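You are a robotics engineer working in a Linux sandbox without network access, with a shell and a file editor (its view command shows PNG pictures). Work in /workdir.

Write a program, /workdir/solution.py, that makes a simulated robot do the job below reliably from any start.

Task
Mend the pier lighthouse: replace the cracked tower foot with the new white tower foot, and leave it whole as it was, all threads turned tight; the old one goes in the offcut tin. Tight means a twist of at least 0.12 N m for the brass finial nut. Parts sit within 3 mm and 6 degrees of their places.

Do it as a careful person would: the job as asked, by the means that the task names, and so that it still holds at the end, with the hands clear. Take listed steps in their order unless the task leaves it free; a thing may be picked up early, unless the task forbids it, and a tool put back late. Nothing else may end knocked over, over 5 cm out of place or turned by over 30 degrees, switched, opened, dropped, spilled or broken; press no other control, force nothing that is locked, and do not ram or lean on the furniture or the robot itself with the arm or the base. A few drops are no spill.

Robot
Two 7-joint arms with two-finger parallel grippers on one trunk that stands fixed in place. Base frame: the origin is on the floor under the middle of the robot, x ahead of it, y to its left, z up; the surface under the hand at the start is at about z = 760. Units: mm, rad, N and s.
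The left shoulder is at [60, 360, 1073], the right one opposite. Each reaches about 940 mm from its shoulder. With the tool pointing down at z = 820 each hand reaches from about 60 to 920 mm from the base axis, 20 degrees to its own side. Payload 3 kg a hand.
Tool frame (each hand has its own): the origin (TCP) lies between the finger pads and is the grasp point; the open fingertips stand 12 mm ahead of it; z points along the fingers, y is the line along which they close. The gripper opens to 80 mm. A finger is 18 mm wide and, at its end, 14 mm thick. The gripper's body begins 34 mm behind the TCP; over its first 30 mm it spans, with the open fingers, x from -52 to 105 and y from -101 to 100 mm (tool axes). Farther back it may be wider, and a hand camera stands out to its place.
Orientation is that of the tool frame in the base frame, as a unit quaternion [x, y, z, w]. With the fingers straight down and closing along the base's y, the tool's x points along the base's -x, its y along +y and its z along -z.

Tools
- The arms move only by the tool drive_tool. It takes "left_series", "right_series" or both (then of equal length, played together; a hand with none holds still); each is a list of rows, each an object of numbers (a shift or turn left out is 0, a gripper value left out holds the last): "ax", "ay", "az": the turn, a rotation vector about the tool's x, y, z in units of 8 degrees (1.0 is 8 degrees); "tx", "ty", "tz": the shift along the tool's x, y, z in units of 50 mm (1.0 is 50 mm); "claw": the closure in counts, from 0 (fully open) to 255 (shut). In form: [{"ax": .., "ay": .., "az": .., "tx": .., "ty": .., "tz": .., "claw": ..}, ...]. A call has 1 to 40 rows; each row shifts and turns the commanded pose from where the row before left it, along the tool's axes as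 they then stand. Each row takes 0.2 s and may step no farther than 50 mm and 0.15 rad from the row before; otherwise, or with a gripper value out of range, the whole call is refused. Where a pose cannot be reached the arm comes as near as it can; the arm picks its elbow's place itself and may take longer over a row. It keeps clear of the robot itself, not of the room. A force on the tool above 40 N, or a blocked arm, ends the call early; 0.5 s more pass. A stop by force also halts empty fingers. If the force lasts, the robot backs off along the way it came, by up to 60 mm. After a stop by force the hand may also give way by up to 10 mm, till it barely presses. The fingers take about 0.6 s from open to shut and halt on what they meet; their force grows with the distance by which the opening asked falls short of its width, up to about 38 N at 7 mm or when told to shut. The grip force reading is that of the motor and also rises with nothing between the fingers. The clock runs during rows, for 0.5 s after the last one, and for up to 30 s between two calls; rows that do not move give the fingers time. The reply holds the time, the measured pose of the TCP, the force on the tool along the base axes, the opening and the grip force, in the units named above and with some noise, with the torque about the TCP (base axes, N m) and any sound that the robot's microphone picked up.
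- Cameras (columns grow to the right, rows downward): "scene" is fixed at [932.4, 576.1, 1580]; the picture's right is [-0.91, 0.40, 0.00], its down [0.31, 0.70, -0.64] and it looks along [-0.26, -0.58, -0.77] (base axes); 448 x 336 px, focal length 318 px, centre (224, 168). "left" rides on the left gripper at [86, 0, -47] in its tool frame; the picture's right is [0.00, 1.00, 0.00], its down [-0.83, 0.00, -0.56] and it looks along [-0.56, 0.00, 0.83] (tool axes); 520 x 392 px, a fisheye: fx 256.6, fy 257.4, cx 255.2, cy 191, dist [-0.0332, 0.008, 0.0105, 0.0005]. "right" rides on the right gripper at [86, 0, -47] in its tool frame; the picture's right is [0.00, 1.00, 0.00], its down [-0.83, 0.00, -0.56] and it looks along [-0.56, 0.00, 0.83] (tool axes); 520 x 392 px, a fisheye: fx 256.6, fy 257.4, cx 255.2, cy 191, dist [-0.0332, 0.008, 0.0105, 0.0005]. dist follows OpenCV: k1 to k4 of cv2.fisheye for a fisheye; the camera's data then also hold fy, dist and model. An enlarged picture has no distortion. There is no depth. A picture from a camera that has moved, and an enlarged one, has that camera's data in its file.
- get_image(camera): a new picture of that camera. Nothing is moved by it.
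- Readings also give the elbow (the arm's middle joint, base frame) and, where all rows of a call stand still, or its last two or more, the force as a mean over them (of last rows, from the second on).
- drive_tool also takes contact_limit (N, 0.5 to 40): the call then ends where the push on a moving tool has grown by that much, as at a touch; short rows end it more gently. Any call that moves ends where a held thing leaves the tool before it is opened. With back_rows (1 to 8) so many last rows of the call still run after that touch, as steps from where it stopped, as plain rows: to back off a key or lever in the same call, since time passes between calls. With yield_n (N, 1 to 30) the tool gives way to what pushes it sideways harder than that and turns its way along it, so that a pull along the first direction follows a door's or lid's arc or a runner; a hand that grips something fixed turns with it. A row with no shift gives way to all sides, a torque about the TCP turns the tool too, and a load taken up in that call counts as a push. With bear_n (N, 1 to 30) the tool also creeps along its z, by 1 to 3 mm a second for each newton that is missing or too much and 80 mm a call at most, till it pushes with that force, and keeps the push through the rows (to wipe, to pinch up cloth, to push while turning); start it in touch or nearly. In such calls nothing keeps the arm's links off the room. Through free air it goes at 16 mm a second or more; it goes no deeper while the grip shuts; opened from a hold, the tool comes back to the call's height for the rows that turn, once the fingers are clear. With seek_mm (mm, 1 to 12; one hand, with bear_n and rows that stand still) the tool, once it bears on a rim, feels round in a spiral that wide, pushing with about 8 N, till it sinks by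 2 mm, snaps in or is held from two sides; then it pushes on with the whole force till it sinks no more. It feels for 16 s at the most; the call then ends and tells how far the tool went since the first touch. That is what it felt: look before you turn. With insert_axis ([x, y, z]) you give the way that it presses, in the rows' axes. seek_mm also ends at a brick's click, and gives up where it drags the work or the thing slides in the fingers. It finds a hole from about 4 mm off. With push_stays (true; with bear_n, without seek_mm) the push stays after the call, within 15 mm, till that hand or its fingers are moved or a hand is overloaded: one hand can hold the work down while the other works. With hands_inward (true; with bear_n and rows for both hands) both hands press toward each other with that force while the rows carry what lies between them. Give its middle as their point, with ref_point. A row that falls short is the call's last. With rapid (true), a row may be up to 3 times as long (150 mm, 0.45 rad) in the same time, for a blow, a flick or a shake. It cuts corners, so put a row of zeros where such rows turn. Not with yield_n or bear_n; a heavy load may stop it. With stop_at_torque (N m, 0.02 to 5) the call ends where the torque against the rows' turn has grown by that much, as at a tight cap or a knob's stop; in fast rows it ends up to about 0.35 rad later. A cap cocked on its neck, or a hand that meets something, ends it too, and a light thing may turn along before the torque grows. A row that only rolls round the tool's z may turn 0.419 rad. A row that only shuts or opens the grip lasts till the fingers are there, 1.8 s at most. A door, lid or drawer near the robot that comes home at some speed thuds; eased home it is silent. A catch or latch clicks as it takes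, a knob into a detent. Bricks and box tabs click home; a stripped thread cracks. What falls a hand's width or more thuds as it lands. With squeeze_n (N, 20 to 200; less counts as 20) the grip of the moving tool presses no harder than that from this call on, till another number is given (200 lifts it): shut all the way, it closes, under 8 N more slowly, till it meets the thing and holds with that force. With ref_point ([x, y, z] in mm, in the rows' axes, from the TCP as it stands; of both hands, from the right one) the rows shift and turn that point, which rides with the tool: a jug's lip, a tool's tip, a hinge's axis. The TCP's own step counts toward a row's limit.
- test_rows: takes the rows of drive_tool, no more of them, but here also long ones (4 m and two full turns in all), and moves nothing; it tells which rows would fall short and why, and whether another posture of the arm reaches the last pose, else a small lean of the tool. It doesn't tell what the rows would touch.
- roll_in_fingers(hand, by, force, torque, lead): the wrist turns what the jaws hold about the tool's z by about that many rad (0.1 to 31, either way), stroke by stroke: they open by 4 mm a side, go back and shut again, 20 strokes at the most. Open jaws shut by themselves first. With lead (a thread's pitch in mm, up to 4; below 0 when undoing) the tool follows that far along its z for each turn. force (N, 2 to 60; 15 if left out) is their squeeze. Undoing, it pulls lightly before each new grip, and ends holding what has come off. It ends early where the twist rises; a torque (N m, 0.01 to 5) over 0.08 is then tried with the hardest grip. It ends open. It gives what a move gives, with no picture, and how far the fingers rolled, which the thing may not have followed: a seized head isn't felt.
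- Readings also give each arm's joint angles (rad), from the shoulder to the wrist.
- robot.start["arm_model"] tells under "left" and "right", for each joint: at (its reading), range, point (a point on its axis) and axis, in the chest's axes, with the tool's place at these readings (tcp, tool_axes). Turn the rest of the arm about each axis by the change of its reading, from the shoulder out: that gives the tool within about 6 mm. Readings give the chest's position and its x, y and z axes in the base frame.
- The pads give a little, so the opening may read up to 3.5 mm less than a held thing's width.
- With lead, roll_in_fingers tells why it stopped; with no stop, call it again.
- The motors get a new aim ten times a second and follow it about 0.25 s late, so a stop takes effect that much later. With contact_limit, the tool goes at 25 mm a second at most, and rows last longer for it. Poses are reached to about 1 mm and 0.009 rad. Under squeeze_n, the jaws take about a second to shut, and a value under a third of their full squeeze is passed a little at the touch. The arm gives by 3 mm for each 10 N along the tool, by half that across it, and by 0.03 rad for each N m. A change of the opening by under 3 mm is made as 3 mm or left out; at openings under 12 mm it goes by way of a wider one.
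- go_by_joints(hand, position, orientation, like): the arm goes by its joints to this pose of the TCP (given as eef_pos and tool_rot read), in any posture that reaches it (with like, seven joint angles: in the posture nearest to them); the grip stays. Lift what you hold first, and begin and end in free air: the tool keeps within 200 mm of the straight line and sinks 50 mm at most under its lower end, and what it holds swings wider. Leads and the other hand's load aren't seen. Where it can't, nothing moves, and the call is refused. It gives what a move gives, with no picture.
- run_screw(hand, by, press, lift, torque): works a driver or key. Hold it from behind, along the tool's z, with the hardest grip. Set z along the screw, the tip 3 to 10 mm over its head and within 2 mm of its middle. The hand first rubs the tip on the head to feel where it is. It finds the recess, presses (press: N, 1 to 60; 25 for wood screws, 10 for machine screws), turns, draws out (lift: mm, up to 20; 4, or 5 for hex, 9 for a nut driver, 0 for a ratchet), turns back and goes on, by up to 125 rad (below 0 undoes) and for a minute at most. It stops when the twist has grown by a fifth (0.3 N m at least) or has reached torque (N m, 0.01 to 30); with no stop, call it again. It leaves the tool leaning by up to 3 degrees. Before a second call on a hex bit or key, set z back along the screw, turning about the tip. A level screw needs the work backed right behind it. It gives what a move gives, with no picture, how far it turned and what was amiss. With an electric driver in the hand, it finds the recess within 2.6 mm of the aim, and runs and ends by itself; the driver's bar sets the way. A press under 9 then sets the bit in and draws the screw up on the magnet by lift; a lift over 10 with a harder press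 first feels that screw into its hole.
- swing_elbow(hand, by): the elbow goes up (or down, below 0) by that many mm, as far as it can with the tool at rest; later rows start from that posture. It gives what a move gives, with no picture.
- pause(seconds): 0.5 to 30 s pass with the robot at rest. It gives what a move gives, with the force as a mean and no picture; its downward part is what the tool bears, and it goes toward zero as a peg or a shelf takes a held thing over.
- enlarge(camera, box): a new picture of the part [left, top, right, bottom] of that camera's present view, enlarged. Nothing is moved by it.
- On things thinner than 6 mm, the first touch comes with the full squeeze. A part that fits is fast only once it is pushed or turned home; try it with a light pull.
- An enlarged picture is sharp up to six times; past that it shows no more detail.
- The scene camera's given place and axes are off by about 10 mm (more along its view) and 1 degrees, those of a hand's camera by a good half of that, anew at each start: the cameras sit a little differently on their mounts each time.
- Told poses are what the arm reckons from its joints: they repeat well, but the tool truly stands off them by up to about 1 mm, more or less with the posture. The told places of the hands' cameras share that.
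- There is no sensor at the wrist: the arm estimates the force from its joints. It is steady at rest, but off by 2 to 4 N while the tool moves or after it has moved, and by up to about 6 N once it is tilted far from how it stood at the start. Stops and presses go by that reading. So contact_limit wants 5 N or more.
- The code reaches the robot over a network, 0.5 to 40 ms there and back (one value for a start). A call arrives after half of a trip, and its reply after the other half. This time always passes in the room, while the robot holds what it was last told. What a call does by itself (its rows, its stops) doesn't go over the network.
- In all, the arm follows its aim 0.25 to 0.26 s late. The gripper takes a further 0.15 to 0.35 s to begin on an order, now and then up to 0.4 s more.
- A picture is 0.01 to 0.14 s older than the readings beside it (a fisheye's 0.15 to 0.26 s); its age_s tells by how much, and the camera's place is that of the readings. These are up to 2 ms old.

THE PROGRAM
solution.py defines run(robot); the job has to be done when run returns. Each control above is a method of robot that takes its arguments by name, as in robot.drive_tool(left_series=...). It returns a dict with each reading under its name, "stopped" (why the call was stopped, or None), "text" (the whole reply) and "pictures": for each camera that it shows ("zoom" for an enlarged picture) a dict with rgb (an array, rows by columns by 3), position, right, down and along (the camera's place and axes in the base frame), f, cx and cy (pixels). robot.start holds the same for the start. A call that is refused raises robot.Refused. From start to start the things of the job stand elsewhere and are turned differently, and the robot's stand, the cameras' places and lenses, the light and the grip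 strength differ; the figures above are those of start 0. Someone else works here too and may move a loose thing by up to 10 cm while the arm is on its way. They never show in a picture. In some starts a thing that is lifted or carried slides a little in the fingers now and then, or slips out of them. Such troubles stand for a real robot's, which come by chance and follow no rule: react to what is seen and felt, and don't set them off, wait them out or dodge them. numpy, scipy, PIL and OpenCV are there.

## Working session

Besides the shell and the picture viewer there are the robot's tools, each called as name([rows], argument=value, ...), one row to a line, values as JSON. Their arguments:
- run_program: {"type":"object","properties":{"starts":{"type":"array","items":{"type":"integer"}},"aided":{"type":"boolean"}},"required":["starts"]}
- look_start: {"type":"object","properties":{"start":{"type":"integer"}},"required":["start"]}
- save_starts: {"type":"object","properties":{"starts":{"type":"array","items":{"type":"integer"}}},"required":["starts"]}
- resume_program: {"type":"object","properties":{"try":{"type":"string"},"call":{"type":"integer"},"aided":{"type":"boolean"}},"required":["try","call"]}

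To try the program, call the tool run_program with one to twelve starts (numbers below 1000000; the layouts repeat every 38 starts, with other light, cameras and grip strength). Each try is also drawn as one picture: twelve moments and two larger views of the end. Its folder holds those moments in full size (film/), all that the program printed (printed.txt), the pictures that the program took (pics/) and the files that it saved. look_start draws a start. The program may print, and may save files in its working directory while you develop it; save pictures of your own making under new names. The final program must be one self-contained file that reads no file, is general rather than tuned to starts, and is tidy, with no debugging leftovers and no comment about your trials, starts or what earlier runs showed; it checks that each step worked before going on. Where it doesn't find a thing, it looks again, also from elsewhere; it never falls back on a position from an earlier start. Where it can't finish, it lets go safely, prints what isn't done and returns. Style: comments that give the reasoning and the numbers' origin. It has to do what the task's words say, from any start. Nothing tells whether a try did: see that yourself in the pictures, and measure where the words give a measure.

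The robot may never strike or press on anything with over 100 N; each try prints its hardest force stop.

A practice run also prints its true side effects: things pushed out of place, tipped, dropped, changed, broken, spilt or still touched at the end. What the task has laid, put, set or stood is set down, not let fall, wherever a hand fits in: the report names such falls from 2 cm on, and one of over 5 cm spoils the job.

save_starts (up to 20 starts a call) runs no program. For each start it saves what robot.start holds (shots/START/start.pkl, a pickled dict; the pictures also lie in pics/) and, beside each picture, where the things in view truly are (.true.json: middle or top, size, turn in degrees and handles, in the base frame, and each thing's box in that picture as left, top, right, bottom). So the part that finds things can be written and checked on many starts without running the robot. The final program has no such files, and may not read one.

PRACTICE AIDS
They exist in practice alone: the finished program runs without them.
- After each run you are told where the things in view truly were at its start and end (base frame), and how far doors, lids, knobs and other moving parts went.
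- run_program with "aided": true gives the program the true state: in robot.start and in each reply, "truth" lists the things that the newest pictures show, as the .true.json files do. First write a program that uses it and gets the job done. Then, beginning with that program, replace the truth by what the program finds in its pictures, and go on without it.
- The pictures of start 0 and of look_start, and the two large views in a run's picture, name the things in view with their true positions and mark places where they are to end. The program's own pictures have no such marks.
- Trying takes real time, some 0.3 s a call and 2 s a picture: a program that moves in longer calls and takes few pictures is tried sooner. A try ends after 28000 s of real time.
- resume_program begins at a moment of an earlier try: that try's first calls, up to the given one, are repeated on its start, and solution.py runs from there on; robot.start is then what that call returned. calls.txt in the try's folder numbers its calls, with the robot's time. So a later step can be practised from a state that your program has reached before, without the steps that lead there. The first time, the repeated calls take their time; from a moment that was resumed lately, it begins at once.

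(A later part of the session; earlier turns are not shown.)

```bash
cd /workdir; mkdir -p v; cat > mont.py <<'E'
import sys, cv2, numpy as np
def mont(files, out, cols, scale=1.0, labels=None):
    ims=[cv2.imread(f) if isinstance(f,str) else f for f in files]
    ims=[cv2.resize(i,None,fx=scale,fy=scale,interpolation=cv2.INTER_CUBIC if scale>1 else cv2.INTER_AREA) for i in ims]
    h=max(i.shape[0] for i in ims); w=max(i.shape[1] for i in ims)
    rows=(len(ims)+cols-1)//cols
    M=np.zeros((rows*h,cols*w,3),np.uint8)
    for k,i in enumerate(ims):
        r,c=divmod(k,cols); i=i.copy()
        lab=labels[k] if labels else (files[k][-28:] if isinstance(files[k],str) else str(k))
        cv2.putText(i,lab,(3,12),0,0.4,(0,255,255),1)
        M[r*h:r*h+i.shape[0],c*w:c*w+i.shape[1]]=i
    cv2.imwrite(out,M)
if __name__=='__main__':
    mont(sys.argv[4:],sys.argv[1],int(sys.argv[2]),float(sys.argv[3]))
E
python3 mont.py v/a.png 3 1.2 shots/1/pics/000_{scene,left,right}.png shots/2/pics/000_{scene,left,right}.png shots/3/pics/000_{scene,left,right}.png
```

```text
(no output)
```

View /workdir/v/a.png

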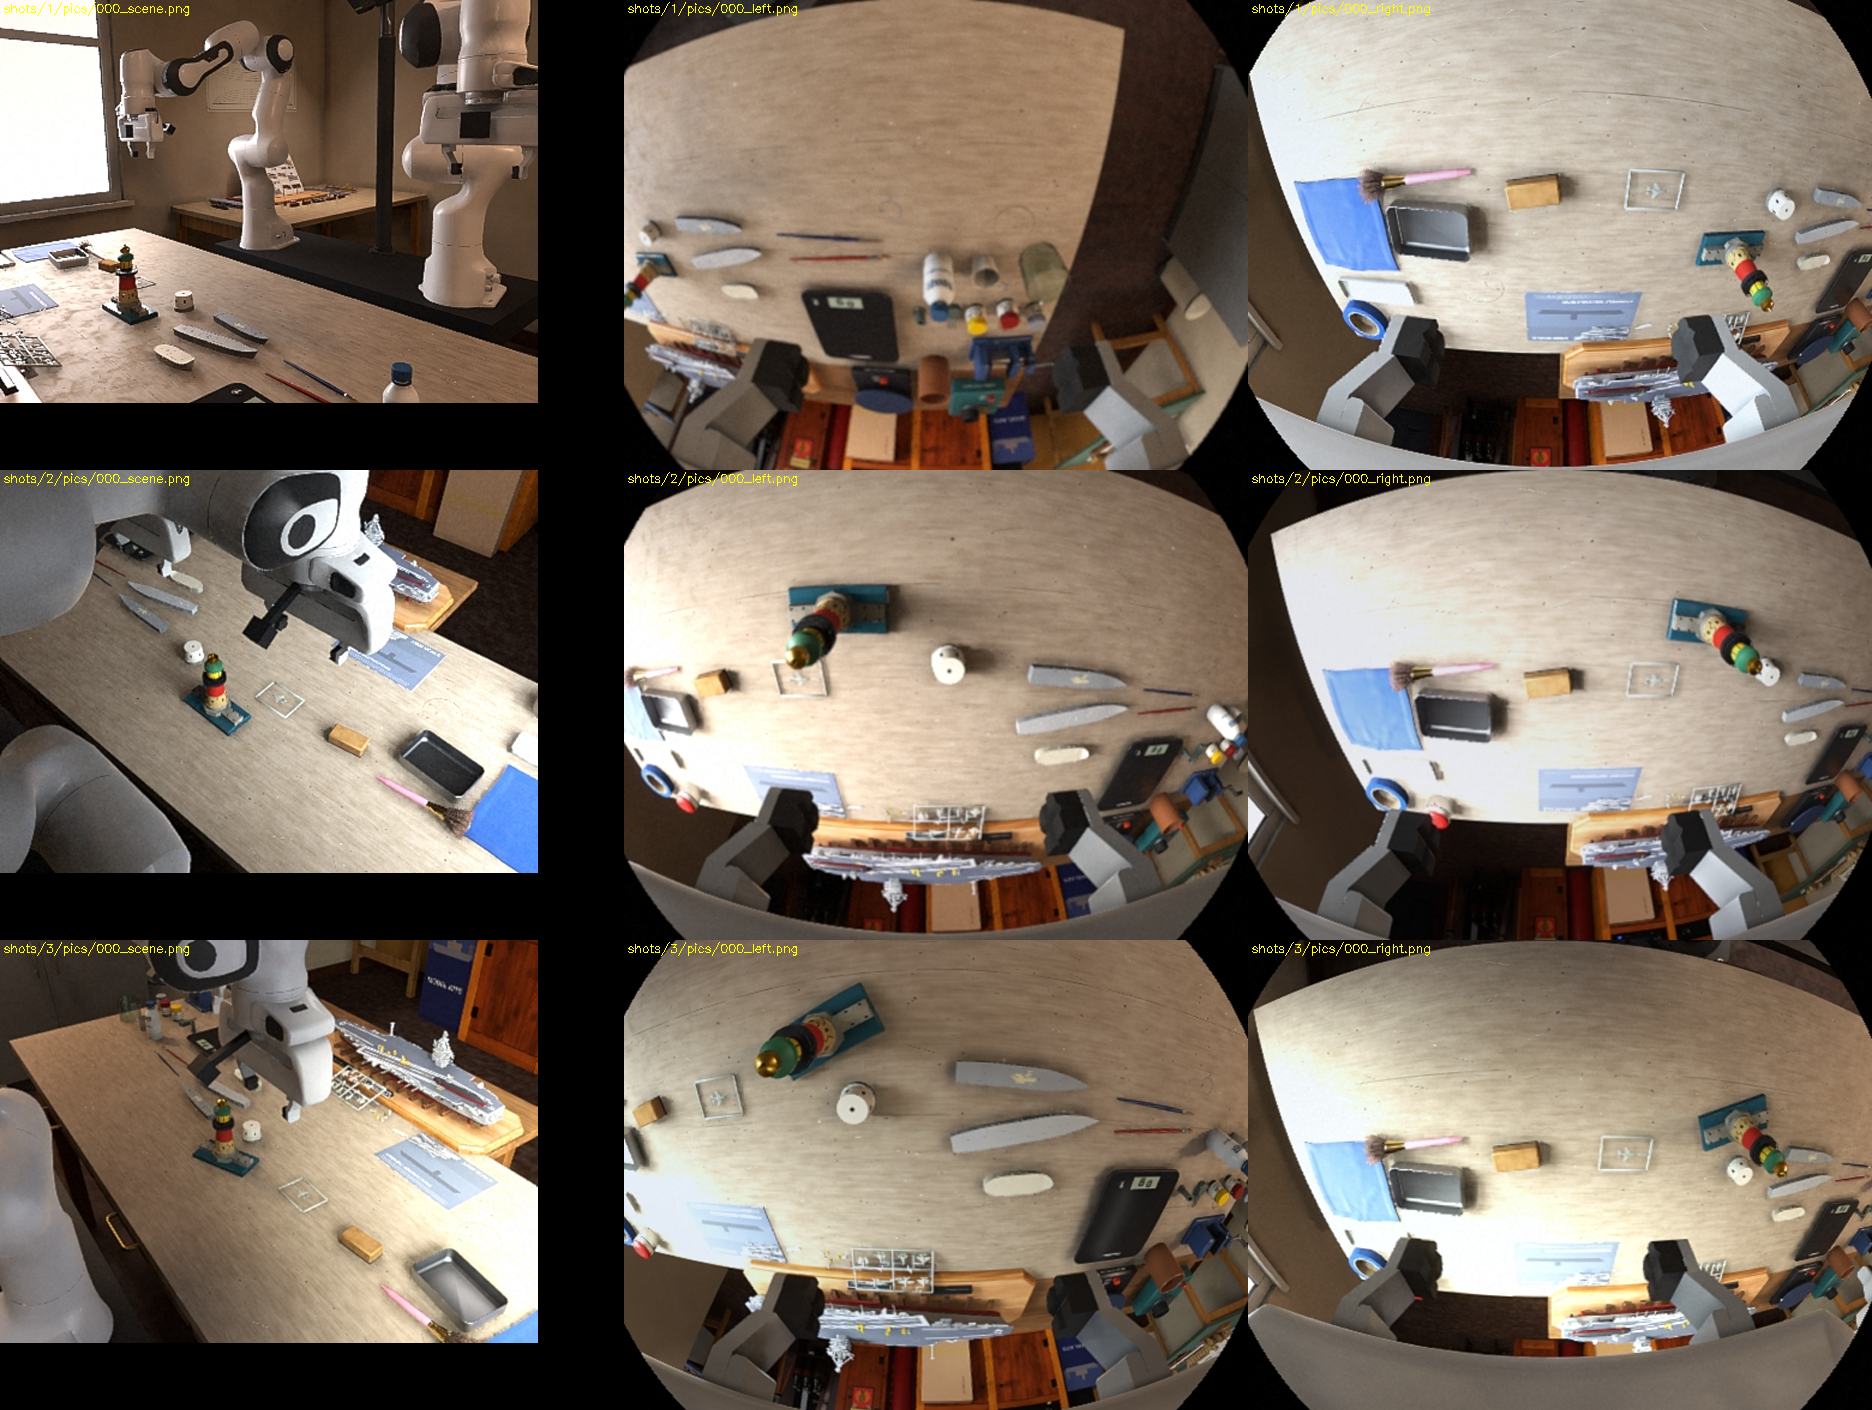

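look_start(start=1)

```text
time: 0.0
left_eef_pos: [420.2, 575.8, 1091.0]
left_tool_rot: [0.0, 1.0, -0.001, 0.0]
left_ft_force: [0.0, 0.0, 0.0]
left_ft_torque: [0.0, 0.0, 0.0]
left_finger_gap: 80.1
left_grasp_force: 0.0
left_joint angles: [-0.538, -0.405, -0.003, 2.438, 0.0, 1.108, -0.541]
left_elbow: [18.0, 335.0, 1395.8]
right_eef_pos: [482.3, -373.2, 1087.0]
right_tool_rot: [0.0, 1.0, 0.0, 0.0]
right_ft_force: [0.0, 0.0, 0.0]
right_ft_torque: [0.0, 0.0, 0.0]
right_finger_gap: 80.1
right_grasp_force: 0.1
right_joint angles: [-0.033, -0.393, 0.002, 2.438, 0.0, 1.096, -0.031]
right_elbow: [15.1, -358.0, 1397.1]
chest position: [0.0, 0.1, 1073.0]
chest axes: [[1.0, 0.0, 0.0], [0.0, 1.0, 0.0], [0.0, 0.0, 1.0]]
pictures: runs/003_start1/pics/000_scene.png, runs/003_start1/pics/000_right.png, runs/003_start1/pics/000_left.png
```

```bash
cd /workdir; python3 mont.py v/a.png 5 0.85 $(for i in $(seq 0 19); do echo shots/$i/pics/000_scene.png; done); python3 mont.py v/b.png 4 0.9 $(for i in $(seq 4 19); do echo shots/$i/pics/000_right.png; done)
cat > tab2.py <<'E'
import pickle, numpy as np
from scipy.spatial.transform import Rotation as R
np.set_printoptions(precision=3,suppress=True,linewidth=200)
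for i in range(40):
    s=pickle.load(open(f'shots/{i}/start.pkl','rb'))
    o=[]
    for h in ['left','right']:
        p=s['pictures'][h]; Rt=R.from_quat(s[h+'_tool_rot']).as_matrix()
        o+=[(Rt.T@(p['position']-s[h+'_eef_pos'])).round(1),Rt.T@p['along'],p['f'],p['cx'],p['cy'],p['rgb'].shape[:2]]
    p=s['pictures']['scene']
    print(i,*o,p['position'],p['f'],p['rgb'].shape, s['chest position'])
E
python3 tab2.py
```

```text
0 [ 86.2  -0.9 -47.4] [-0.563 -0.     0.826] 256.6 255.2 191.0 (392, 520) [ 86.5   0.8 -47.3] [-0.565 -0.     0.826] 256.6 255.2 191.0 (392, 520) [ 932.4  576.1 1580. ] 317.7 (336, 448, 3) [-0.0, -0.0, 1072.8]
1 [ 87.1   0.3 -47.4] [-0.563 -0.001  0.827] 256.6 255.2 191.0 (392, 520) [ 85.4   0.7 -47.4] [-0.563 -0.     0.827] 256.6 255.2 191.0 (392, 520) [1124.4  886.1 1151.3] 395.0 (336, 448, 3) [0.0, 0.1, 1073.0]
2 [ 86.6   0.7 -47.4] [-0.563  0.002  0.827] 256.6 255.2 191.0 (392, 520) [ 85.1   0.5 -47. ] [-0.563  0.002  0.826] 256.6 255.2 191.0 (392, 520) [ -46.2 -692.5 1592.7] 448.8 (336, 448, 3) [0.0, 0.1, 1072.9]
3 [ 84.9  -0.9 -47.5] [-0.561  0.001  0.828] 256.6 255.2 191.0 (392, 520) [ 86.3  -0.3 -47.4] [-0.561  0.001  0.828] 256.6 255.2 191.0 (392, 520) [  41.3 -967.9 1487.7] 456.3 (336, 448, 3) [0.0, -0.2, 1073.0]
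4 [ 86.9  -0.2 -47.5] [-0.563  0.     0.826] 256.6 255.2 191.0 (392, 520) [ 85.4   1.  -47.4] [-0.562  0.001  0.827] 256.6 255.2 191.0 (392, 520) [ 618.9 -954.9 1484. ] 349.0 (336, 448, 3) [-0.0, 0.1, 1073.1]
5 [ 84.5  -0.3 -47.1] [-0.564 -0.001  0.826] 256.6 255.2 191.0 (392, 520) [ 86.2  -0.7 -47.3] [-0.564 -0.001  0.825] 256.6 255.2 191.0 (392, 520) [  554.  -1016.   1456.4] 325.7 (336, 448, 3) [0.0, 0.0, 1072.9]
6 [ 86.   -1.1 -47.3] [-0.563  0.001  0.827] 256.6 255.2 191.0 (392, 520) [ 86.5   0.6 -47.3] [-0.563  0.001  0.826] 256.6 255.2 191.0 (392, 520) [ 711.8 -819.8 1629.7] 315.6 (336, 448, 3) [0.0, -0.0, 1073.1]
7 [ 86.2  -1.5 -47.2] [-0.563  0.002  0.826] 256.6 255.2 191.0 (392, 520) [ 86.7   0.4 -47.6] [-0.563  0.001  0.827] 256.6 255.2 191.0 (392, 520) [-187.6 -660.9 1492.9] 461.6 (336, 448, 3) [0.1, 0.1, 1073.1]
8 [ 85.   -0.6 -47.2] [-0.562 -0.001  0.827] 256.6 255.2 191.0 (392, 520) [ 86.3  -0.7 -47.3] [-0.561  0.     0.828] 256.6 255.2 191.0 (392, 520) [ 806.3  368.8 1549.9] 421.5 (336, 448, 3) [-0.1, 0.1, 1072.9]
9 [ 84.6   0.4 -47.5] [-0.561  0.001  0.828] 256.6 255.2 191.0 (392, 520) [ 85.8  -0.7 -47.2] [-0.563  0.001  0.826] 256.6 255.2 191.0 (392, 520) [ 642.3 -987.2 1423.6] 326.6 (336, 448, 3) [-0.0, -0.1, 1073.0]
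10 [ 87.3   0.4 -47.6] [-0.562 -0.001  0.827] 256.6 255.2 191.0 (392, 520) [ 85.5   1.2 -47.2] [-0.562 -0.     0.827] 256.6 255.2 191.0 (392, 520) [1009.9 -255.5 1597.7] 421.4 (336, 448, 3) [-0.1, -0.0, 1072.9]
11 [ 86.4   0.5 -47.7] [-0.562  0.001  0.827] 256.6 255.2 191.0 (392, 520) [ 85.3   0.4 -47.4] [-0.562  0.     0.827] 256.6 255.2 191.0 (392, 520) [ 156.6 -748.  1603.7] 409.6 (336, 448, 3) [0.0, -0.1, 1073.1]
12 [ 86.9  -0.1 -47.5] [-0.563 -0.002  0.826] 256.6 255.2 191.0 (392, 520) [ 85.7   0.7 -47.5] [-0.562 -0.     0.827] 256.6 255.2 191.0 (392, 520) [ 767.5 -951.1 1500.6] 306.6 (336, 448, 3) [0.0, 0.1, 1072.9]
13 [ 86.3   0.4 -47.4] [-0.562 -0.001  0.827] 256.6 255.2 191.0 (392, 520) [ 85.4   0.3 -47.4] [-0.562 -0.001  0.827] 256.6 255.2 191.0 (392, 520) [  -86.8 -1085.6  1737.1] 461.6 (336, 448, 3) [0.0, 0.3, 1073.0]
14 [ 86.1   1.7 -47.1] [-0.564 -0.001  0.826] 256.6 255.2 191.0 (392, 520) [ 85.1   0.1 -47.4] [-0.563  0.001  0.826] 256.6 255.2 191.0 (392, 520) [ 849.5  243.7 1454.8] 432.1 (336, 448, 3) [0.2, -0.0, 1073.0]
15 [ 84.7   0.  -47.1] [-0.563  0.001  0.826] 256.6 255.2 191.0 (392, 520) [ 86.1  -0.5 -47.2] [-0.563 -0.001  0.827] 256.6 255.2 191.0 (392, 520) [  79.8 -826.7 1567.5] 439.4 (336, 448, 3) [-0.2, -0.1, 1072.8]
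16 [ 84.7   0.  -47.2] [-0.564  0.     0.826] 256.6 255.2 191.0 (392, 520) [ 86.   -0.6 -47.4] [-0.564  0.001  0.826] 256.6 255.2 191.0 (392, 520) [1155.6 -487.8 2027.5] 438.0 (336, 448, 3) [0.1, 0.1, 1072.9]
17 [ 85.2   0.5 -47.4] [-0.562 -0.001  0.827] 256.6 255.2 191.0 (392, 520) [ 85.6  -0.8 -47.1] [-0.562 -0.001  0.827] 256.6 255.2 191.0 (392, 520) [1412.   561.1 1828.6] 461.6 (336, 448, 3) [0.1, -0.1, 1073.0]
18 [ 86.4  -0.3 -46.5] [-0.563  0.     0.826] 256.6 255.2 191.0 (392, 520) [ 85.4   0.8 -47.1] [-0.562  0.     0.827] 256.6 255.2 191.0 (392, 520) [ 196.1 -921.3 1423. ] 424.6 (336, 448, 3) [-0.0, -0.1, 1073.0]
19 [ 85.8   1.  -47.4] [-0.561  0.     0.828] 256.6 255.2 191.0 (392, 520) [ 86.3  -0.4 -46.4] [-0.561  0.001  0.828] 256.6 255.2 191.0 (392, 520) [ 211.5 -845.5 1610.2] 401.7 (336, 448, 3) [-0.1, -0.1, 1073.1]
20 [ 85.1  -1.  -47.5] [-0.562 -0.     0.827] 256.6 255.2 191.0 (392, 520) [ 86.3  -0.4 -47.2] [-0.561 -0.     0.828] 256.6 255.2 191.0 (392, 520) [  96.6 -842.8 1389.5] 410.5 (336, 448, 3) [0.1, 0.1, 1072.9]
21 [ 84.6   0.  -47.3] [-0.563 -0.001  0.827] 256.6 255.2 191.0 (392, 520) [ 88.   -0.9 -46.1] [-0.562 -0.001  0.827] 256.6 255.2 191.0 (392, 520) [1048.1 -765.5 1941.1] 407.6 (336, 448, 3) [-0.1, -0.1, 1073.0]
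22 [ 87.7  -0.4 -46.9] [-0.561  0.     0.828] 256.6 255.2 191.0 (392, 520) [ 86.    0.9 -47.1] [-0.562  0.001  0.827] 256.6 255.2 191.0 (392, 520) [1081.2 -198.  1619.2] 393.2 (336, 448, 3) [0.1, 0.0, 1072.9]
23 [ 86.1   1.5 -47.4] [-0.562 -0.001  0.827] 256.6 255.2 191.0 (392, 520) [ 85.    0.  -47.6] [-0.561  0.001  0.827] 256.6 255.2 191.0 (392, 520) [ 835.  -696.9 1644.4] 300.3 (336, 448, 3) [0.1, 0.0, 1073.1]
24 [ 84.9   0.  -47.4] [-0.564 -0.001  0.826] 256.6 255.2 191.0 (392, 520) [ 86.3  -0.8 -47.1] [-0.564 -0.001  0.826] 256.6 255.2 191.0 (392, 520) [ 575.6  861.2 1597.8] 461.6 (336, 448, 3) [0.3, -0.2, 1073.1]
25 [ 85.4  -1.2 -47.4] [-0.562  0.001  0.827] 256.6 255.2 191.0 (392, 520) [ 86.7  -0.4 -47.2] [-0.563  0.     0.827] 256.6 255.2 191.0 (392, 520) [  331.8 -1198.6  1193.3] 427.2 (336, 448, 3) [0.1, 0.1, 1073.1]
26 [ 87.3  -0.7 -47.4] [-0.561 -0.001  0.828] 256.6 255.2 191.0 (392, 520) [ 86.3   1.  -47.4] [-0.561 -0.001  0.828] 256.6 255.2 191.0 (392, 520) [-115.  -662.1 1381. ] 461.6 (336, 448, 3) [-0.1, -0.1, 1073.0]
27 [ 85.6  -1.3 -47.1] [-0.562 -0.001  0.827] 256.6 255.2 191.0 (392, 520) [ 86.5   0.3 -47.1] [-0.563 -0.001  0.827] 256.6 255.2 191.0 (392, 520) [ 777.1  257.3 1500.1] 422.2 (336, 448, 3) [-0.0, -0.0, 1072.7]
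28 [ 86.5  -1.  -47.3] [-0.562 -0.001  0.827] 256.6 255.2 191.0 (392, 520) [ 86.4   0.9 -47.3] [-0.563 -0.002  0.827] 256.6 255.2 191.0 (392, 520) [1170.2 -408.7 1472.8] 418.7 (336, 448, 3) [0.0, 0.0, 1073.0]
29 [ 86.7  -0.3 -47.4] [-0.561 -0.002  0.828] 256.6 255.2 191.0 (392, 520) [ 85.8   0.4 -47.4] [-0.562 -0.001  0.827] 256.6 255.2 191.0 (392, 520) [1065.  -703.8 2021.8] 403.1 (336, 448, 3) [0.2, -0.0, 1073.1]
30 [ 86.2  -1.4 -47.4] [-0.562 -0.001  0.827] 256.6 255.2 191.0 (392, 520) [ 86.5   0.4 -47.5] [-0.562 -0.     0.827] 256.6 255.2 191.0 (392, 520) [ 739.5  388.2 1462.6] 414.4 (336, 448, 3) [0.1, -0.1, 1073.0]
31 [ 84.9  -0.1 -47.3] [-0.563 -0.     0.826] 256.6 255.2 191.0 (392, 520) [ 85.9  -0.6 -47.4] [-0.564 -0.     0.826] 256.6 255.2 191.0 (392, 520) [ 746.7  301.3 1524. ] 439.8 (336, 448, 3) [0.2, 0.1, 1073.0]
32 [ 86.7  -0.9 -47.2] [-0.562 -0.001  0.827] 256.6 255.2 191.0 (392, 520) [ 86.4   0.8 -47.3] [-0.563 -0.001  0.827] 256.6 255.2 191.0 (392, 520) [ 470.   475.4 1432.5] 385.4 (336, 448, 3) [-0.1, -0.1, 1073.0]
33 [ 85.3   1.1 -47.2] [-0.563  0.     0.827] 256.6 255.2 191.0 (392, 520) [ 85.1  -0.3 -47.3] [-0.562  0.001  0.827] 256.6 255.2 191.0 (392, 520) [1153.5 -407.2 1599.1] 384.1 (336, 448, 3) [-0.0, 0.1, 1073.1]
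34 [ 86.7   1.  -47.4] [-0.561 -0.001  0.828] 256.6 255.2 191.0 (392, 520) [ 84.8   0.4 -47.3] [-0.561 -0.001  0.828] 256.6 255.2 191.0 (392, 520) [ 809.2 -892.  1550.8] 313.4 (336, 448, 3) [-0.0, -0.0, 1073.1]
35 [ 85.1  -0.1 -47.5] [-0.562  0.     0.827] 256.6 255.2 191.0 (392, 520) [ 86.2  -0.5 -47.3] [-0.562  0.     0.827] 256.6 255.2 191.0 (392, 520) [1069.6 -848.1 1918. ] 404.8 (336, 448, 3) [0.1, -0.1, 1073.0]
36 [ 86.   -1.  -47.4] [-0.562  0.001  0.827] 256.6 255.2 191.0 (392, 520) [ 86.1   0.5 -47.3] [-0.562  0.001  0.827] 256.6 255.2 191.0 (392, 520) [   61.7 -1292.2  1684.3] 461.6 (336, 448, 3) [0.1, -0.1, 1072.9]
37 [ 86.    0.7 -47.3] [-0.562  0.002  0.827] 256.6 255.2 191.0 (392, 520) [ 85.3   0.  -47.4] [-0.561  0.003  0.827] 256.6 255.2 191.0 (392, 520) [ 875.4 -717.8 1399.6] 401.4 (336, 448, 3) [0.1, -0.1, 1073.0]
38 [ 85.3   1.  -47.5] [-0.562  0.     0.827] 256.6 255.2 191.0 (392, 520) [ 85.1  -0.3 -47.1] [-0.562 -0.     0.827] 256.6 255.2 191.0 (392, 520) [1361.3  421.5 1413.7] 381.1 (336, 448, 3) [-0.0, -0.1, 1073.1]
39 [ 85.   -0.9 -47.2] [-0.562  0.     0.827] 256.6 255.2 191.0 (392, 520) [ 86.3  -0.6 -47.3] [-0.562  0.001  0.827] 256.6 255.2 191.0 (392, 520) [1118.7  588.7 1668.8] 461.6 (336, 448, 3) [-0.1, -0.1, 1073.0]
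```

View /workdir/v/a.png

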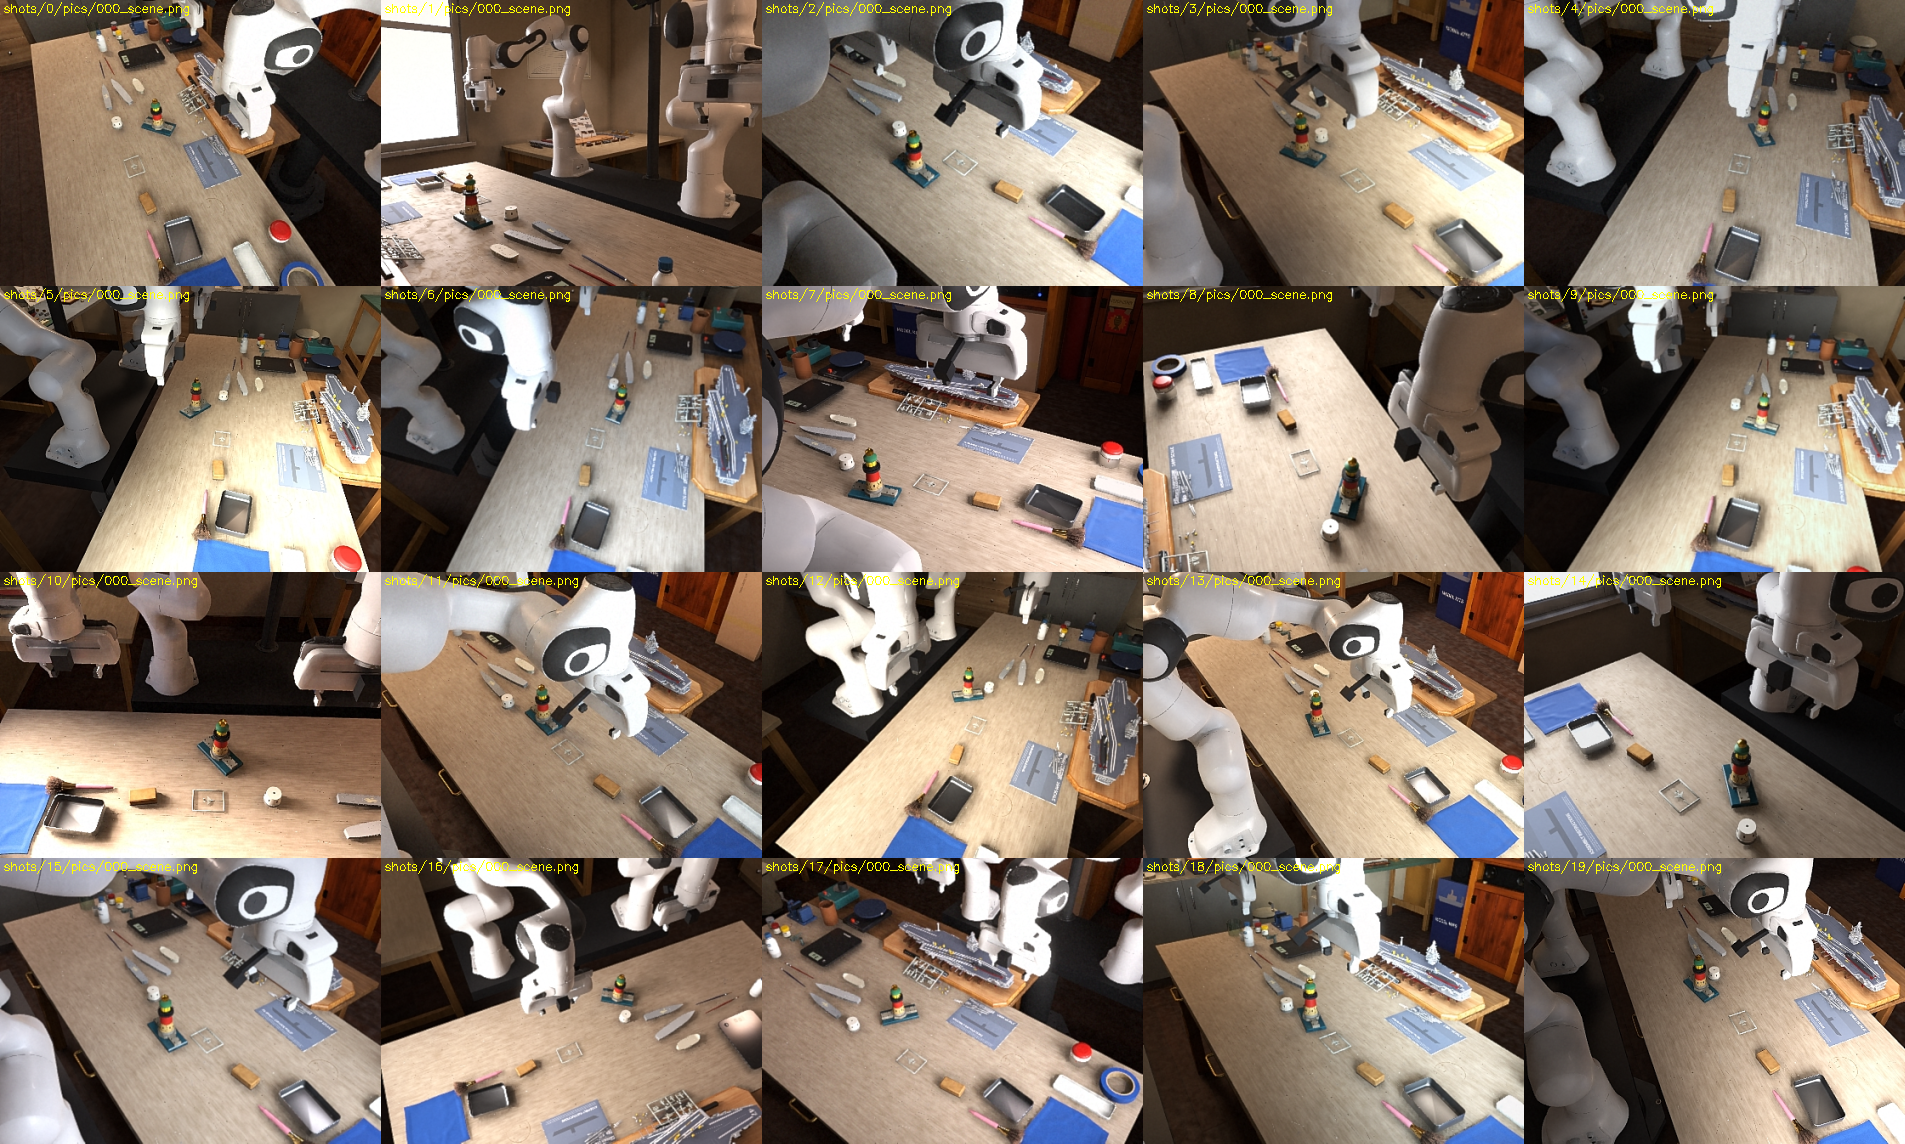

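View /workdir/v/b.png

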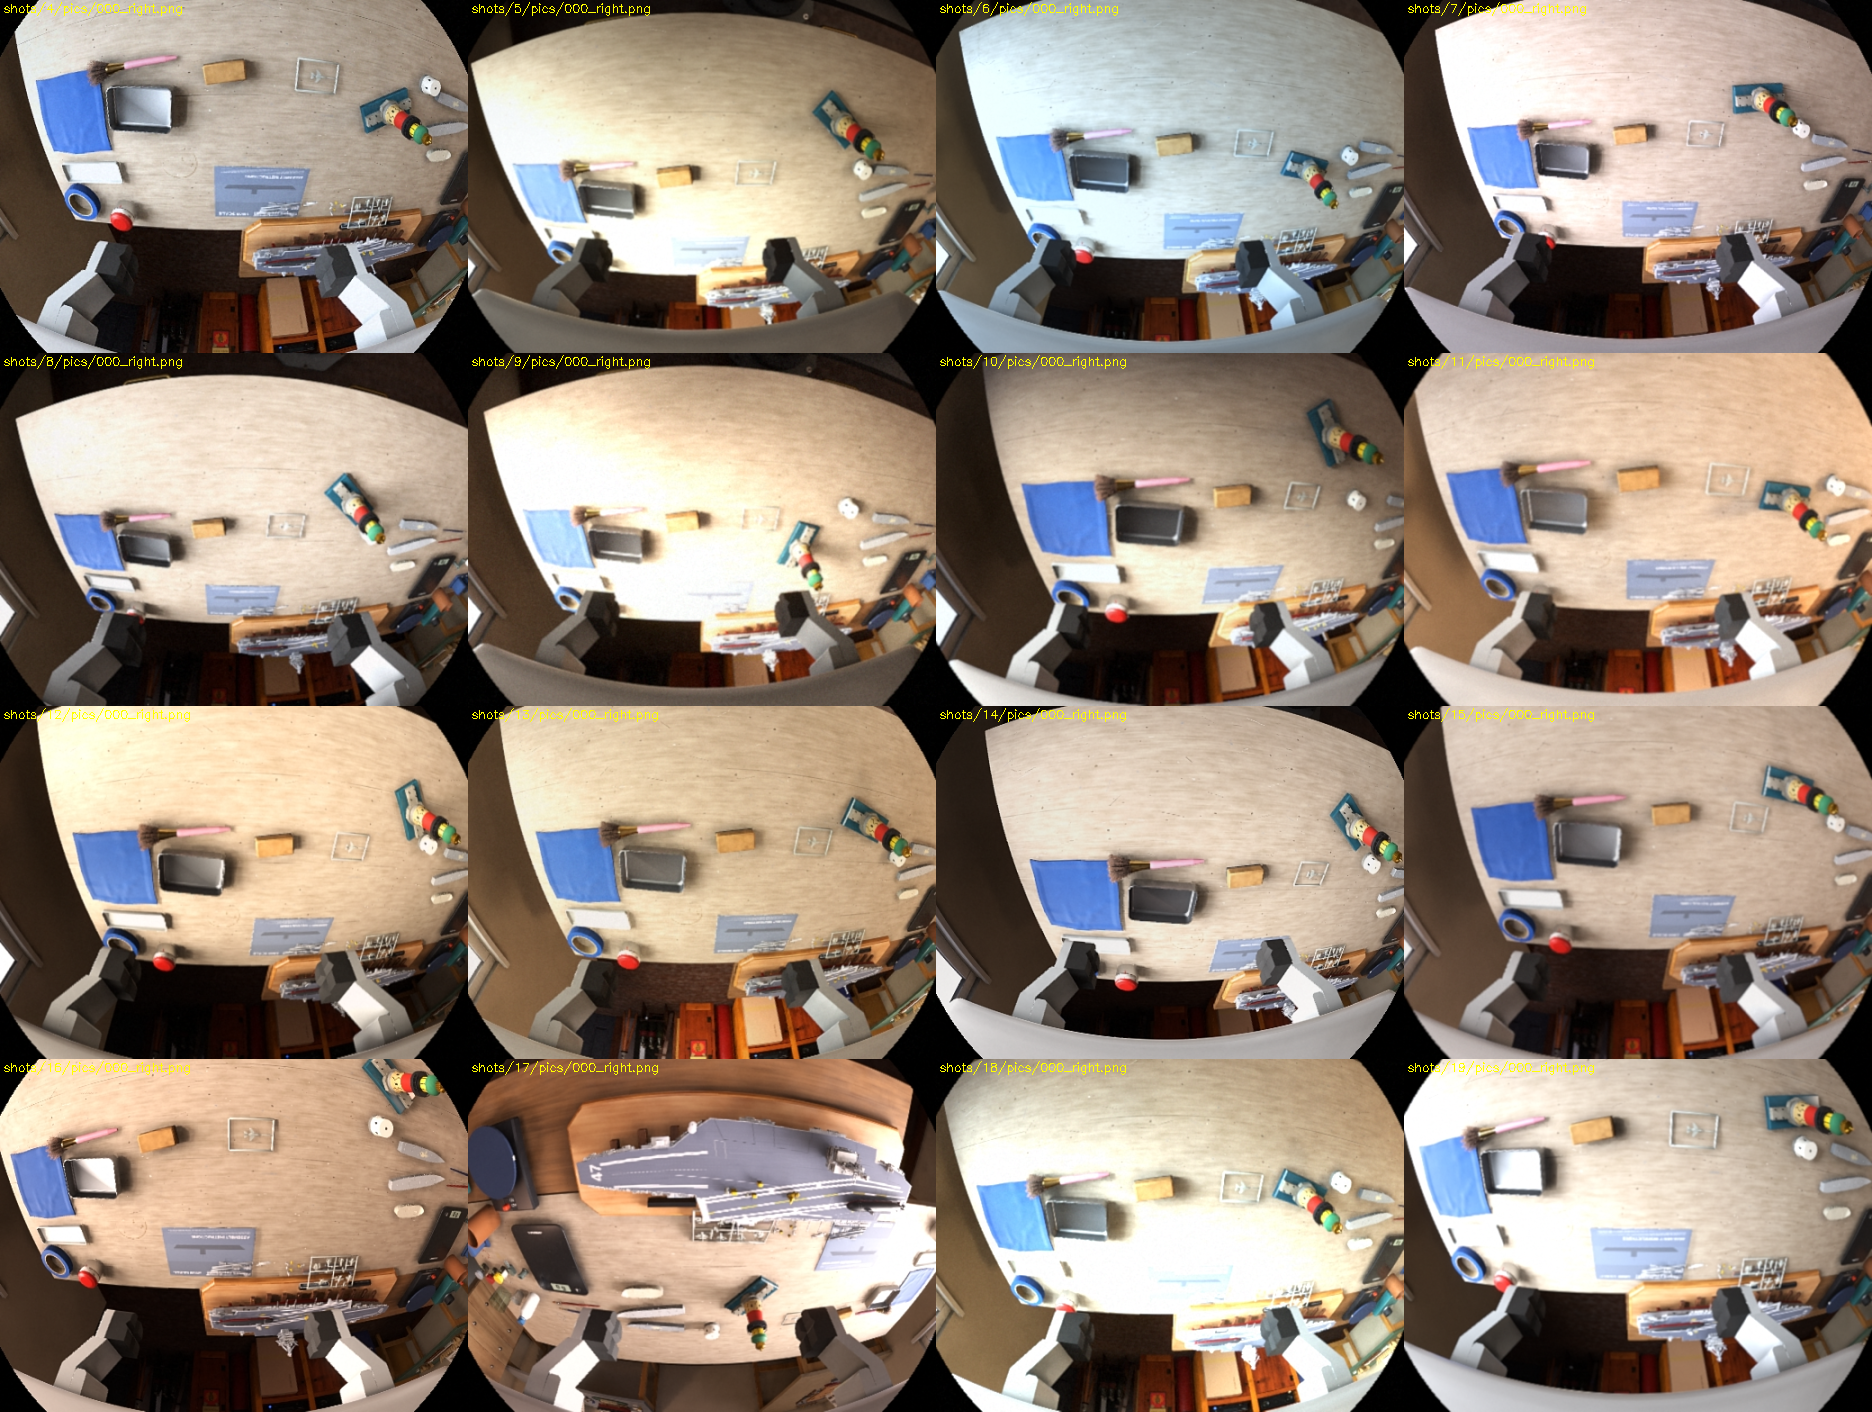

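```bash
cd /workdir; mkdir -p dev; cat > dev/lib0.py <<'E'
import pickle, time
import numpy as np, cv2
from scipy.spatial.transform import Rotation as Rot
np.set_printoptions(precision=3, suppress=True, linewidth=200)
DOWN=np.diag([-1.,1.,-1.])
def Rz(d): return Rot.from_euler('z',d,degrees=True).as_matrix()
def Ry(d): return Rot.from_euler('y',d,degrees=True).as_matrix()
def Rx(d): return Rot.from_euler('x',d,degrees=True).as_matrix()
def down(yaw,tilt=0): return Rz(yaw)@Ry(-tilt)@DOWN
class Bot:
    def __init__(s,robot):
        s.r=robot; s.last=robot.start; s.log=[]; s.truth={}
        s.note(robot.start,'start')
    def note(s,rep,tag):
        if 'left_eef_pos' in rep: s.last=rep
        for t in rep.get('truth',[]) or []:
            s.truth[t['name']]=t
        s.log.append((tag,rep,{k:v for k,v in s.last.items() if k not in('pictures','text','truth')})); return rep
    def call(s,name,tag=None,**k):
        return s.note(getattr(s.r,name)(**k),tag or name)
    def pose(s,h): return np.array(s.last[h+'_eef_pos']),Rot.from_quat(s.last[h+'_tool_rot']).as_matrix()
    def rows(s,h,p,R=None,step=40,astep=0.14,claw=None,frm=None):
        p0,R0=frm or s.pose(h)
        R=R0 if R is None else R
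        p=np.array(p,float)
        rv=Rot.from_matrix(R0.T@R).as_rotvec()
        n=int(max(1,np.ceil(np.linalg.norm(p-p0)/step),np.ceil(np.linalg.norm(rv)/astep)))
        out=[]; Rc=R0
        for i in range(n):
            t=Rc.T@(p-p0)/n/50; a=np.degrees(rv/n)/8
            r=dict(tx=t[0],ty=t[1],tz=t[2],ax=a[0],ay=a[1],az=a[2]); r={k:float(v) for k,v in r.items()}
            if claw is not None: r['claw']=claw
            out.append(r); Rc=Rc@Rot.from_rotvec(rv/n).as_matrix()
        return out
    def move(s,h,p,R=None,step=40,astep=0.14,claw=None,still=0,**k):
        rows=s.rows(h,p,R,step,astep,claw)+[{'tx':0}]*still
        for i in range(0,len(rows),40):
            rep=s.call('drive_tool',**{h+'_series':rows[i:i+40]},**k)
            if rep['stopped']: print('STOPPED',rep['stopped']); break
        q,Q=s.pose(h)
        print('move',h,np.array(p),'err',q-p,'' if R is None else np.degrees(Rot.from_matrix(R.T@Q).as_rotvec()),'F',rep[h+'_ft_force'],'T',rep[h+'_ft_torque'],'gap',rep[h+'_finger_gap'],'t',rep['time'])
        return rep
    def claw(s,h,c,**k):
        rep=s.call('drive_tool',**{h+'_series':[{'claw':c}]},**k)
        print('claw',c,s.pose(h)[0],'gap',rep[h+'_finger_gap'],rep[h+'_grasp_force'],'F',rep[h+'_ft_force'],rep['stopped'],'t',rep['time'])
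        return rep
    def img(s,c,tag='img'):
        return s.call('get_image',tag,camera=c)['pictures'][c]
    def zoom(s,c,box,tag='zoom'):
        return s.call('enlarge',tag,camera=c,box=[int(b) for b in box])['pictures']['zoom']
    def zoom_at(s,c,pic,P,half,tag='zoom'):
        u,v=project(pic,np.array(P,float))
        W,H=pic['rgb'].shape[1::-1]
        u=np.clip(u,half,W-half); v=np.clip(v,half,H-half)
        return s.zoom(c,[u-half,v-half,u+half,v+half],tag)
    def save(s): pickle.dump(s.log,open('log.pkl','wb'))
def project(pic,P):
    d=np.asarray(P)-pic['position']
    x,y,z=d@pic['right'],d@pic['down'],d@pic['along']
    if pic.get('model')=='fisheye':
        r=np.hypot(x,y)+1e-9; th=np.arctan2(r,z); k=pic['dist']
        td=th*(1+k[0]*th**2+k[1]*th**4+k[2]*th**6+k[3]*th**8)
        return np.stack([pic['cx']+pic['f']*td*x/r,pic['cy']+pic['fy']*td*y/r],-1)
    return np.stack([pic['cx']+pic['f']*x/z,pic['cy']+pic.get('fy',pic['f'])*y/z],-1)
def run(robot):
    b=Bot(robot)
    try: main(b)
    finally: b.save()
E
cat > dev/e1.py <<'E'
def main(b):
    print(type(b.r.start.get('truth')), b.r.start.keys())
    h='right'
    P=np.array(b.truth['model pier']['centre']); N=np.array(b.truth['white tower foot']['centre'])
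    b.move('left',[420,350,1100],down(0))
    for yaw in (0,70,140,-60):
        R=down(yaw,30)
        cam=np.array([P[0],P[1],840])-R@np.array([-0.563,0,0.826])*230
        tcp=cam-R@np.array([86,0,-47.])
        tcp[2]=max(tcp[2],950)
        rep=b.move(h,tcp,R)
        print(rep.keys(), list(rep['pictures']))
        pic=b.img(h)
        p,Rt=b.pose(h); print('cam in tool',Rt.T@(pic['position']-p))
        z=b.zoom_at(h,pic,[P[0],P[1],835],110)
        print({k:(v if k!='rgb' else v.shape) for k,v in z.items()})
        if yaw==0:
            print(b.log[-1][1]['text']); print(b.log[-2][1]['text']); print(rep['text'])
            z=b.zoom_at(h,pic,[P[0],P[1],890],45)
            z=b.zoom_at(h,pic,[P[0],P[1],810],45)
            print({k:(v if k!='rgb' else v.shape) for k,v in z.items()})
    b.move(h,[P[0],P[1],1000],down(0))
    b.move(h,[N[0],N[1],1000],down(0))
    for yaw in (0,-90,-160,70):
        R=down(yaw,0)
        b.move(h,[N[0],N[1],930],R)
        pic=b.img(h)
        p,Rt=b.pose(h); print('cam in tool',Rt.T@(pic['position']-p), b.last['right_joint angles'])
        z=b.zoom_at(h,pic,N,50)
E
cat dev/lib0.py dev/e1.py > solution.py
```

```text
(no output)
```

run_program(starts=[2], aided=true)

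```text
start 2: the program ran to its end; ended at 23 s after 29 calls; force stops 0; side effects: none; picture: runs/004_start2/film.png
truly, at the start (base frame, mm): model pier middle [436.0, -154.0, 832.0], turned -92.0 degrees; white tower foot middle [509.0, -12.0, 778.0], turned -89.0 degrees; red tower top middle [436.0, -154.0, 833.0], turned -92.0 degrees; black gallery middle [436.0, -154.0, 856.0], turned -92.0 degrees; yellow lantern middle [436.0, -154.0, 869.0], turned -92.0 degrees; green roof middle [436.0, -154.0, 888.0], turned -92.0 degrees; brass finial nut middle [436.0, -154.0, 906.0], turned -92.0 degrees; cracked tower foot middle [436.0, -154.0, 800.0], turned -92.0 degrees; offcut tin top [600.0, -560.0, 761.0], turned -90.0 degrees; cork sanding block middle [540.0, -400.0, 772.0], turned -82.0 degrees; tiny jet middle [540.0, -228.0, 764.0], turned -90.0 degrees; spare runner middle [540.0, -230.0, 762.0], turned -90.0 degrees; frigate hull middle [530.0, 190.0, 769.0], turned -93.0 degrees; middle table drawer middle [417.0, -30.0, 654.0], slid to 0.0 (shut 0.0, open 310.0); destroyer hull middle [600.0, 200.0, 769.0], turned -78.0 degrees; dusting brush middle [515.0, -570.0, 776.0], turned -87.0 degrees
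truly, at the end (base frame, mm): model pier middle [436.0, -154.0, 832.0], turned -92.0 degrees; white tower foot middle [509.0, -12.0, 778.0], turned -89.0 degrees; red tower top middle [436.0, -154.0, 833.0], turned -92.0 degrees; black gallery middle [436.0, -154.0, 856.0], turned -92.0 degrees; yellow lantern middle [436.0, -154.0, 869.0], turned -92.0 degrees; green roof middle [436.0, -154.0, 888.0], turned -92.0 degrees; brass finial nut middle [436.0, -154.0, 906.0], turned -92.0 degrees; cracked tower foot middle [436.0, -154.0, 800.0], turned -92.0 degrees; offcut tin top [600.0, -560.0, 761.0], turned -90.0 degrees; frigate hull middle [530.0, 190.0, 769.0], turned -93.0 degrees; destroyer hull middle [600.0, 200.0, 769.0], turned -78.0 degrees; tiny jet middle [540.0, -228.0, 764.0], turned -90.0 degrees; spare runner middle [540.0, -230.0, 762.0], turned -90.0 degrees; middle table drawer middle [417.0, -30.0, 654.0], slid to 0.0 (shut 0.0, open 310.0); tug hull middle [685.0, 200.0, 770.0], turned -85.0 degrees; blue detail brush middle [555.0, 419.0, 763.0], turned -93.0 degrees
truly, parts that move: middle table drawer slides from 0 (shut) to 310 (open) mm: 0 at the start, 0 to 0 on the way, 0 at the end; kitchen scale tare button slides from 0 (shut) to 2 (open) mm: -0 at the start, -0 to -0 on the way, -0 at the end; booklet cover turns from 0 (shut) to 180 (open) degrees: -0 at the start, -0 to -0 on the way, -0 at the end
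ow', "right joints allow a turn about the tool's z of", 'chest position', 'chest axes', 'truth', 'pictures']) []
cam in tool [ 85.937  -0.945 -47.315]
{'position': array([ 595.5, -287.4,  948.4]), 'right': array([-0.644, -0.765,  0.003]), 'down': array([-0.331,  0.282,  0.9  ]), 'along': array([-0.69 ,  0.579, -0.435]), 'f': 512.6, 'cx': 260.3, 'cy': 294.7, 'age_s': 0.228, 'rgb': (520, 520, 3)}
move right [381.423 -59.47  950.   ] err [ 32.977 -38.53    1.   ] [18.465  0.052 33.119] F [-1.4, -0.5, 2.2] T [0.28, -0.23, 0.12] gap 80.0 t 13.9
dict_keys(['stopped', 'text', 'time', 'left_eef_pos', 'left_tool_rot', 'left_ft_force', 'left_ft_torque', 'left_finger_gap', 'left_grasp_force', 'left_joint angles', 'left_elbow', 'right_eef_pos', 'right_tool_rot', 'right_ft_force', 'right_ft_torque', 'right_finger_gap', 'right_grasp_force', 'right_joint angles', 'right_elbow', 'right hand out of reach, approached as far as the arm can', "right joints allow a turn about the tool's z of", 'chest position', 'chest axes', 'truth', 'pictures']) []
cam in tool [ 86.26    0.438 -47.378]
{'position': array([428.4,  -0.6, 949.3]), 'right': array([ 0.99 , -0.138,  0.01 ]), 'down': array([-0.069, -0.435,  0.898]), 'along': array([-0.12 , -0.89 , -0.441]), 'f': 460.0, 'cx': 159.1, 'cy': 393.1, 'age_s': 0.239, 'rgb': (520, 520, 3)}
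move right [ 436. -154. 1000.] err [-21.7  56.3 -49.1] [ 25.143 -22.393  95.597] F [-1.4, -0.5, 2.2] T [0.27, -0.24, 0.12] gap 80.0 t 14.6
move right [ 509.  -12. 1000.] err [-94.8 -85.8 -49.2] [ 25.143 -22.393  95.597] F [-1.4, -0.5, 2.2] T [0.27, -0.24, 0.12] gap 80.0 t 15.3
move right [509. -12. 930.] err [-94.7 -85.8  20.8] [ 25.143 -22.393  95.597] F [-1.3, -0.6, 2.2] T [0.28, -0.24, 0.12] gap 80.0 t 16.1
cam in tool [ 86.213   0.471 -47.489] [-2.079, -0.086, 2.838, 2.274, -0.316, 1.216, -3.641]
move right [509. -12. 930.] err [-94.8 -86.1  19.7] [  1.721 -29.757   7.87 ] F [-0.9, -1.0, 1.2] T [0.22, -0.14, 0.14] gap 80.0 t 16.8
cam in tool [ 86.41    0.244 -47.488] [-2.077, -0.087, 2.836, 2.274, -0.316, 1.215, -3.641]
move right [509. -12. 930.] err [0.7 0.7 1. ] [ 0.471 -0.033  0.19 ] F [-1.3, -2.3, 0.4] T [0.37, -0.17, 0.02] gap 80.0 t 19.1
cam in tool [ 86.477  -0.054 -47.553] [-1.805, -0.316, 2.445, 2.131, 0.297, 0.784, -3.033]
move right [509. -12. 930.] err [ 0.   0.2 -0.9] [ 0.357 -0.31  -0.209] F [-0.9, 0.3, 0.5] T [-0.02, -0.18, -0.18] gap 80.0 t 23.1
cam in tool [ 85.277  -0.356 -47.259] [-1.471, -0.476, 2.089, 2.119, 0.56, 0.846, -0.944]
```

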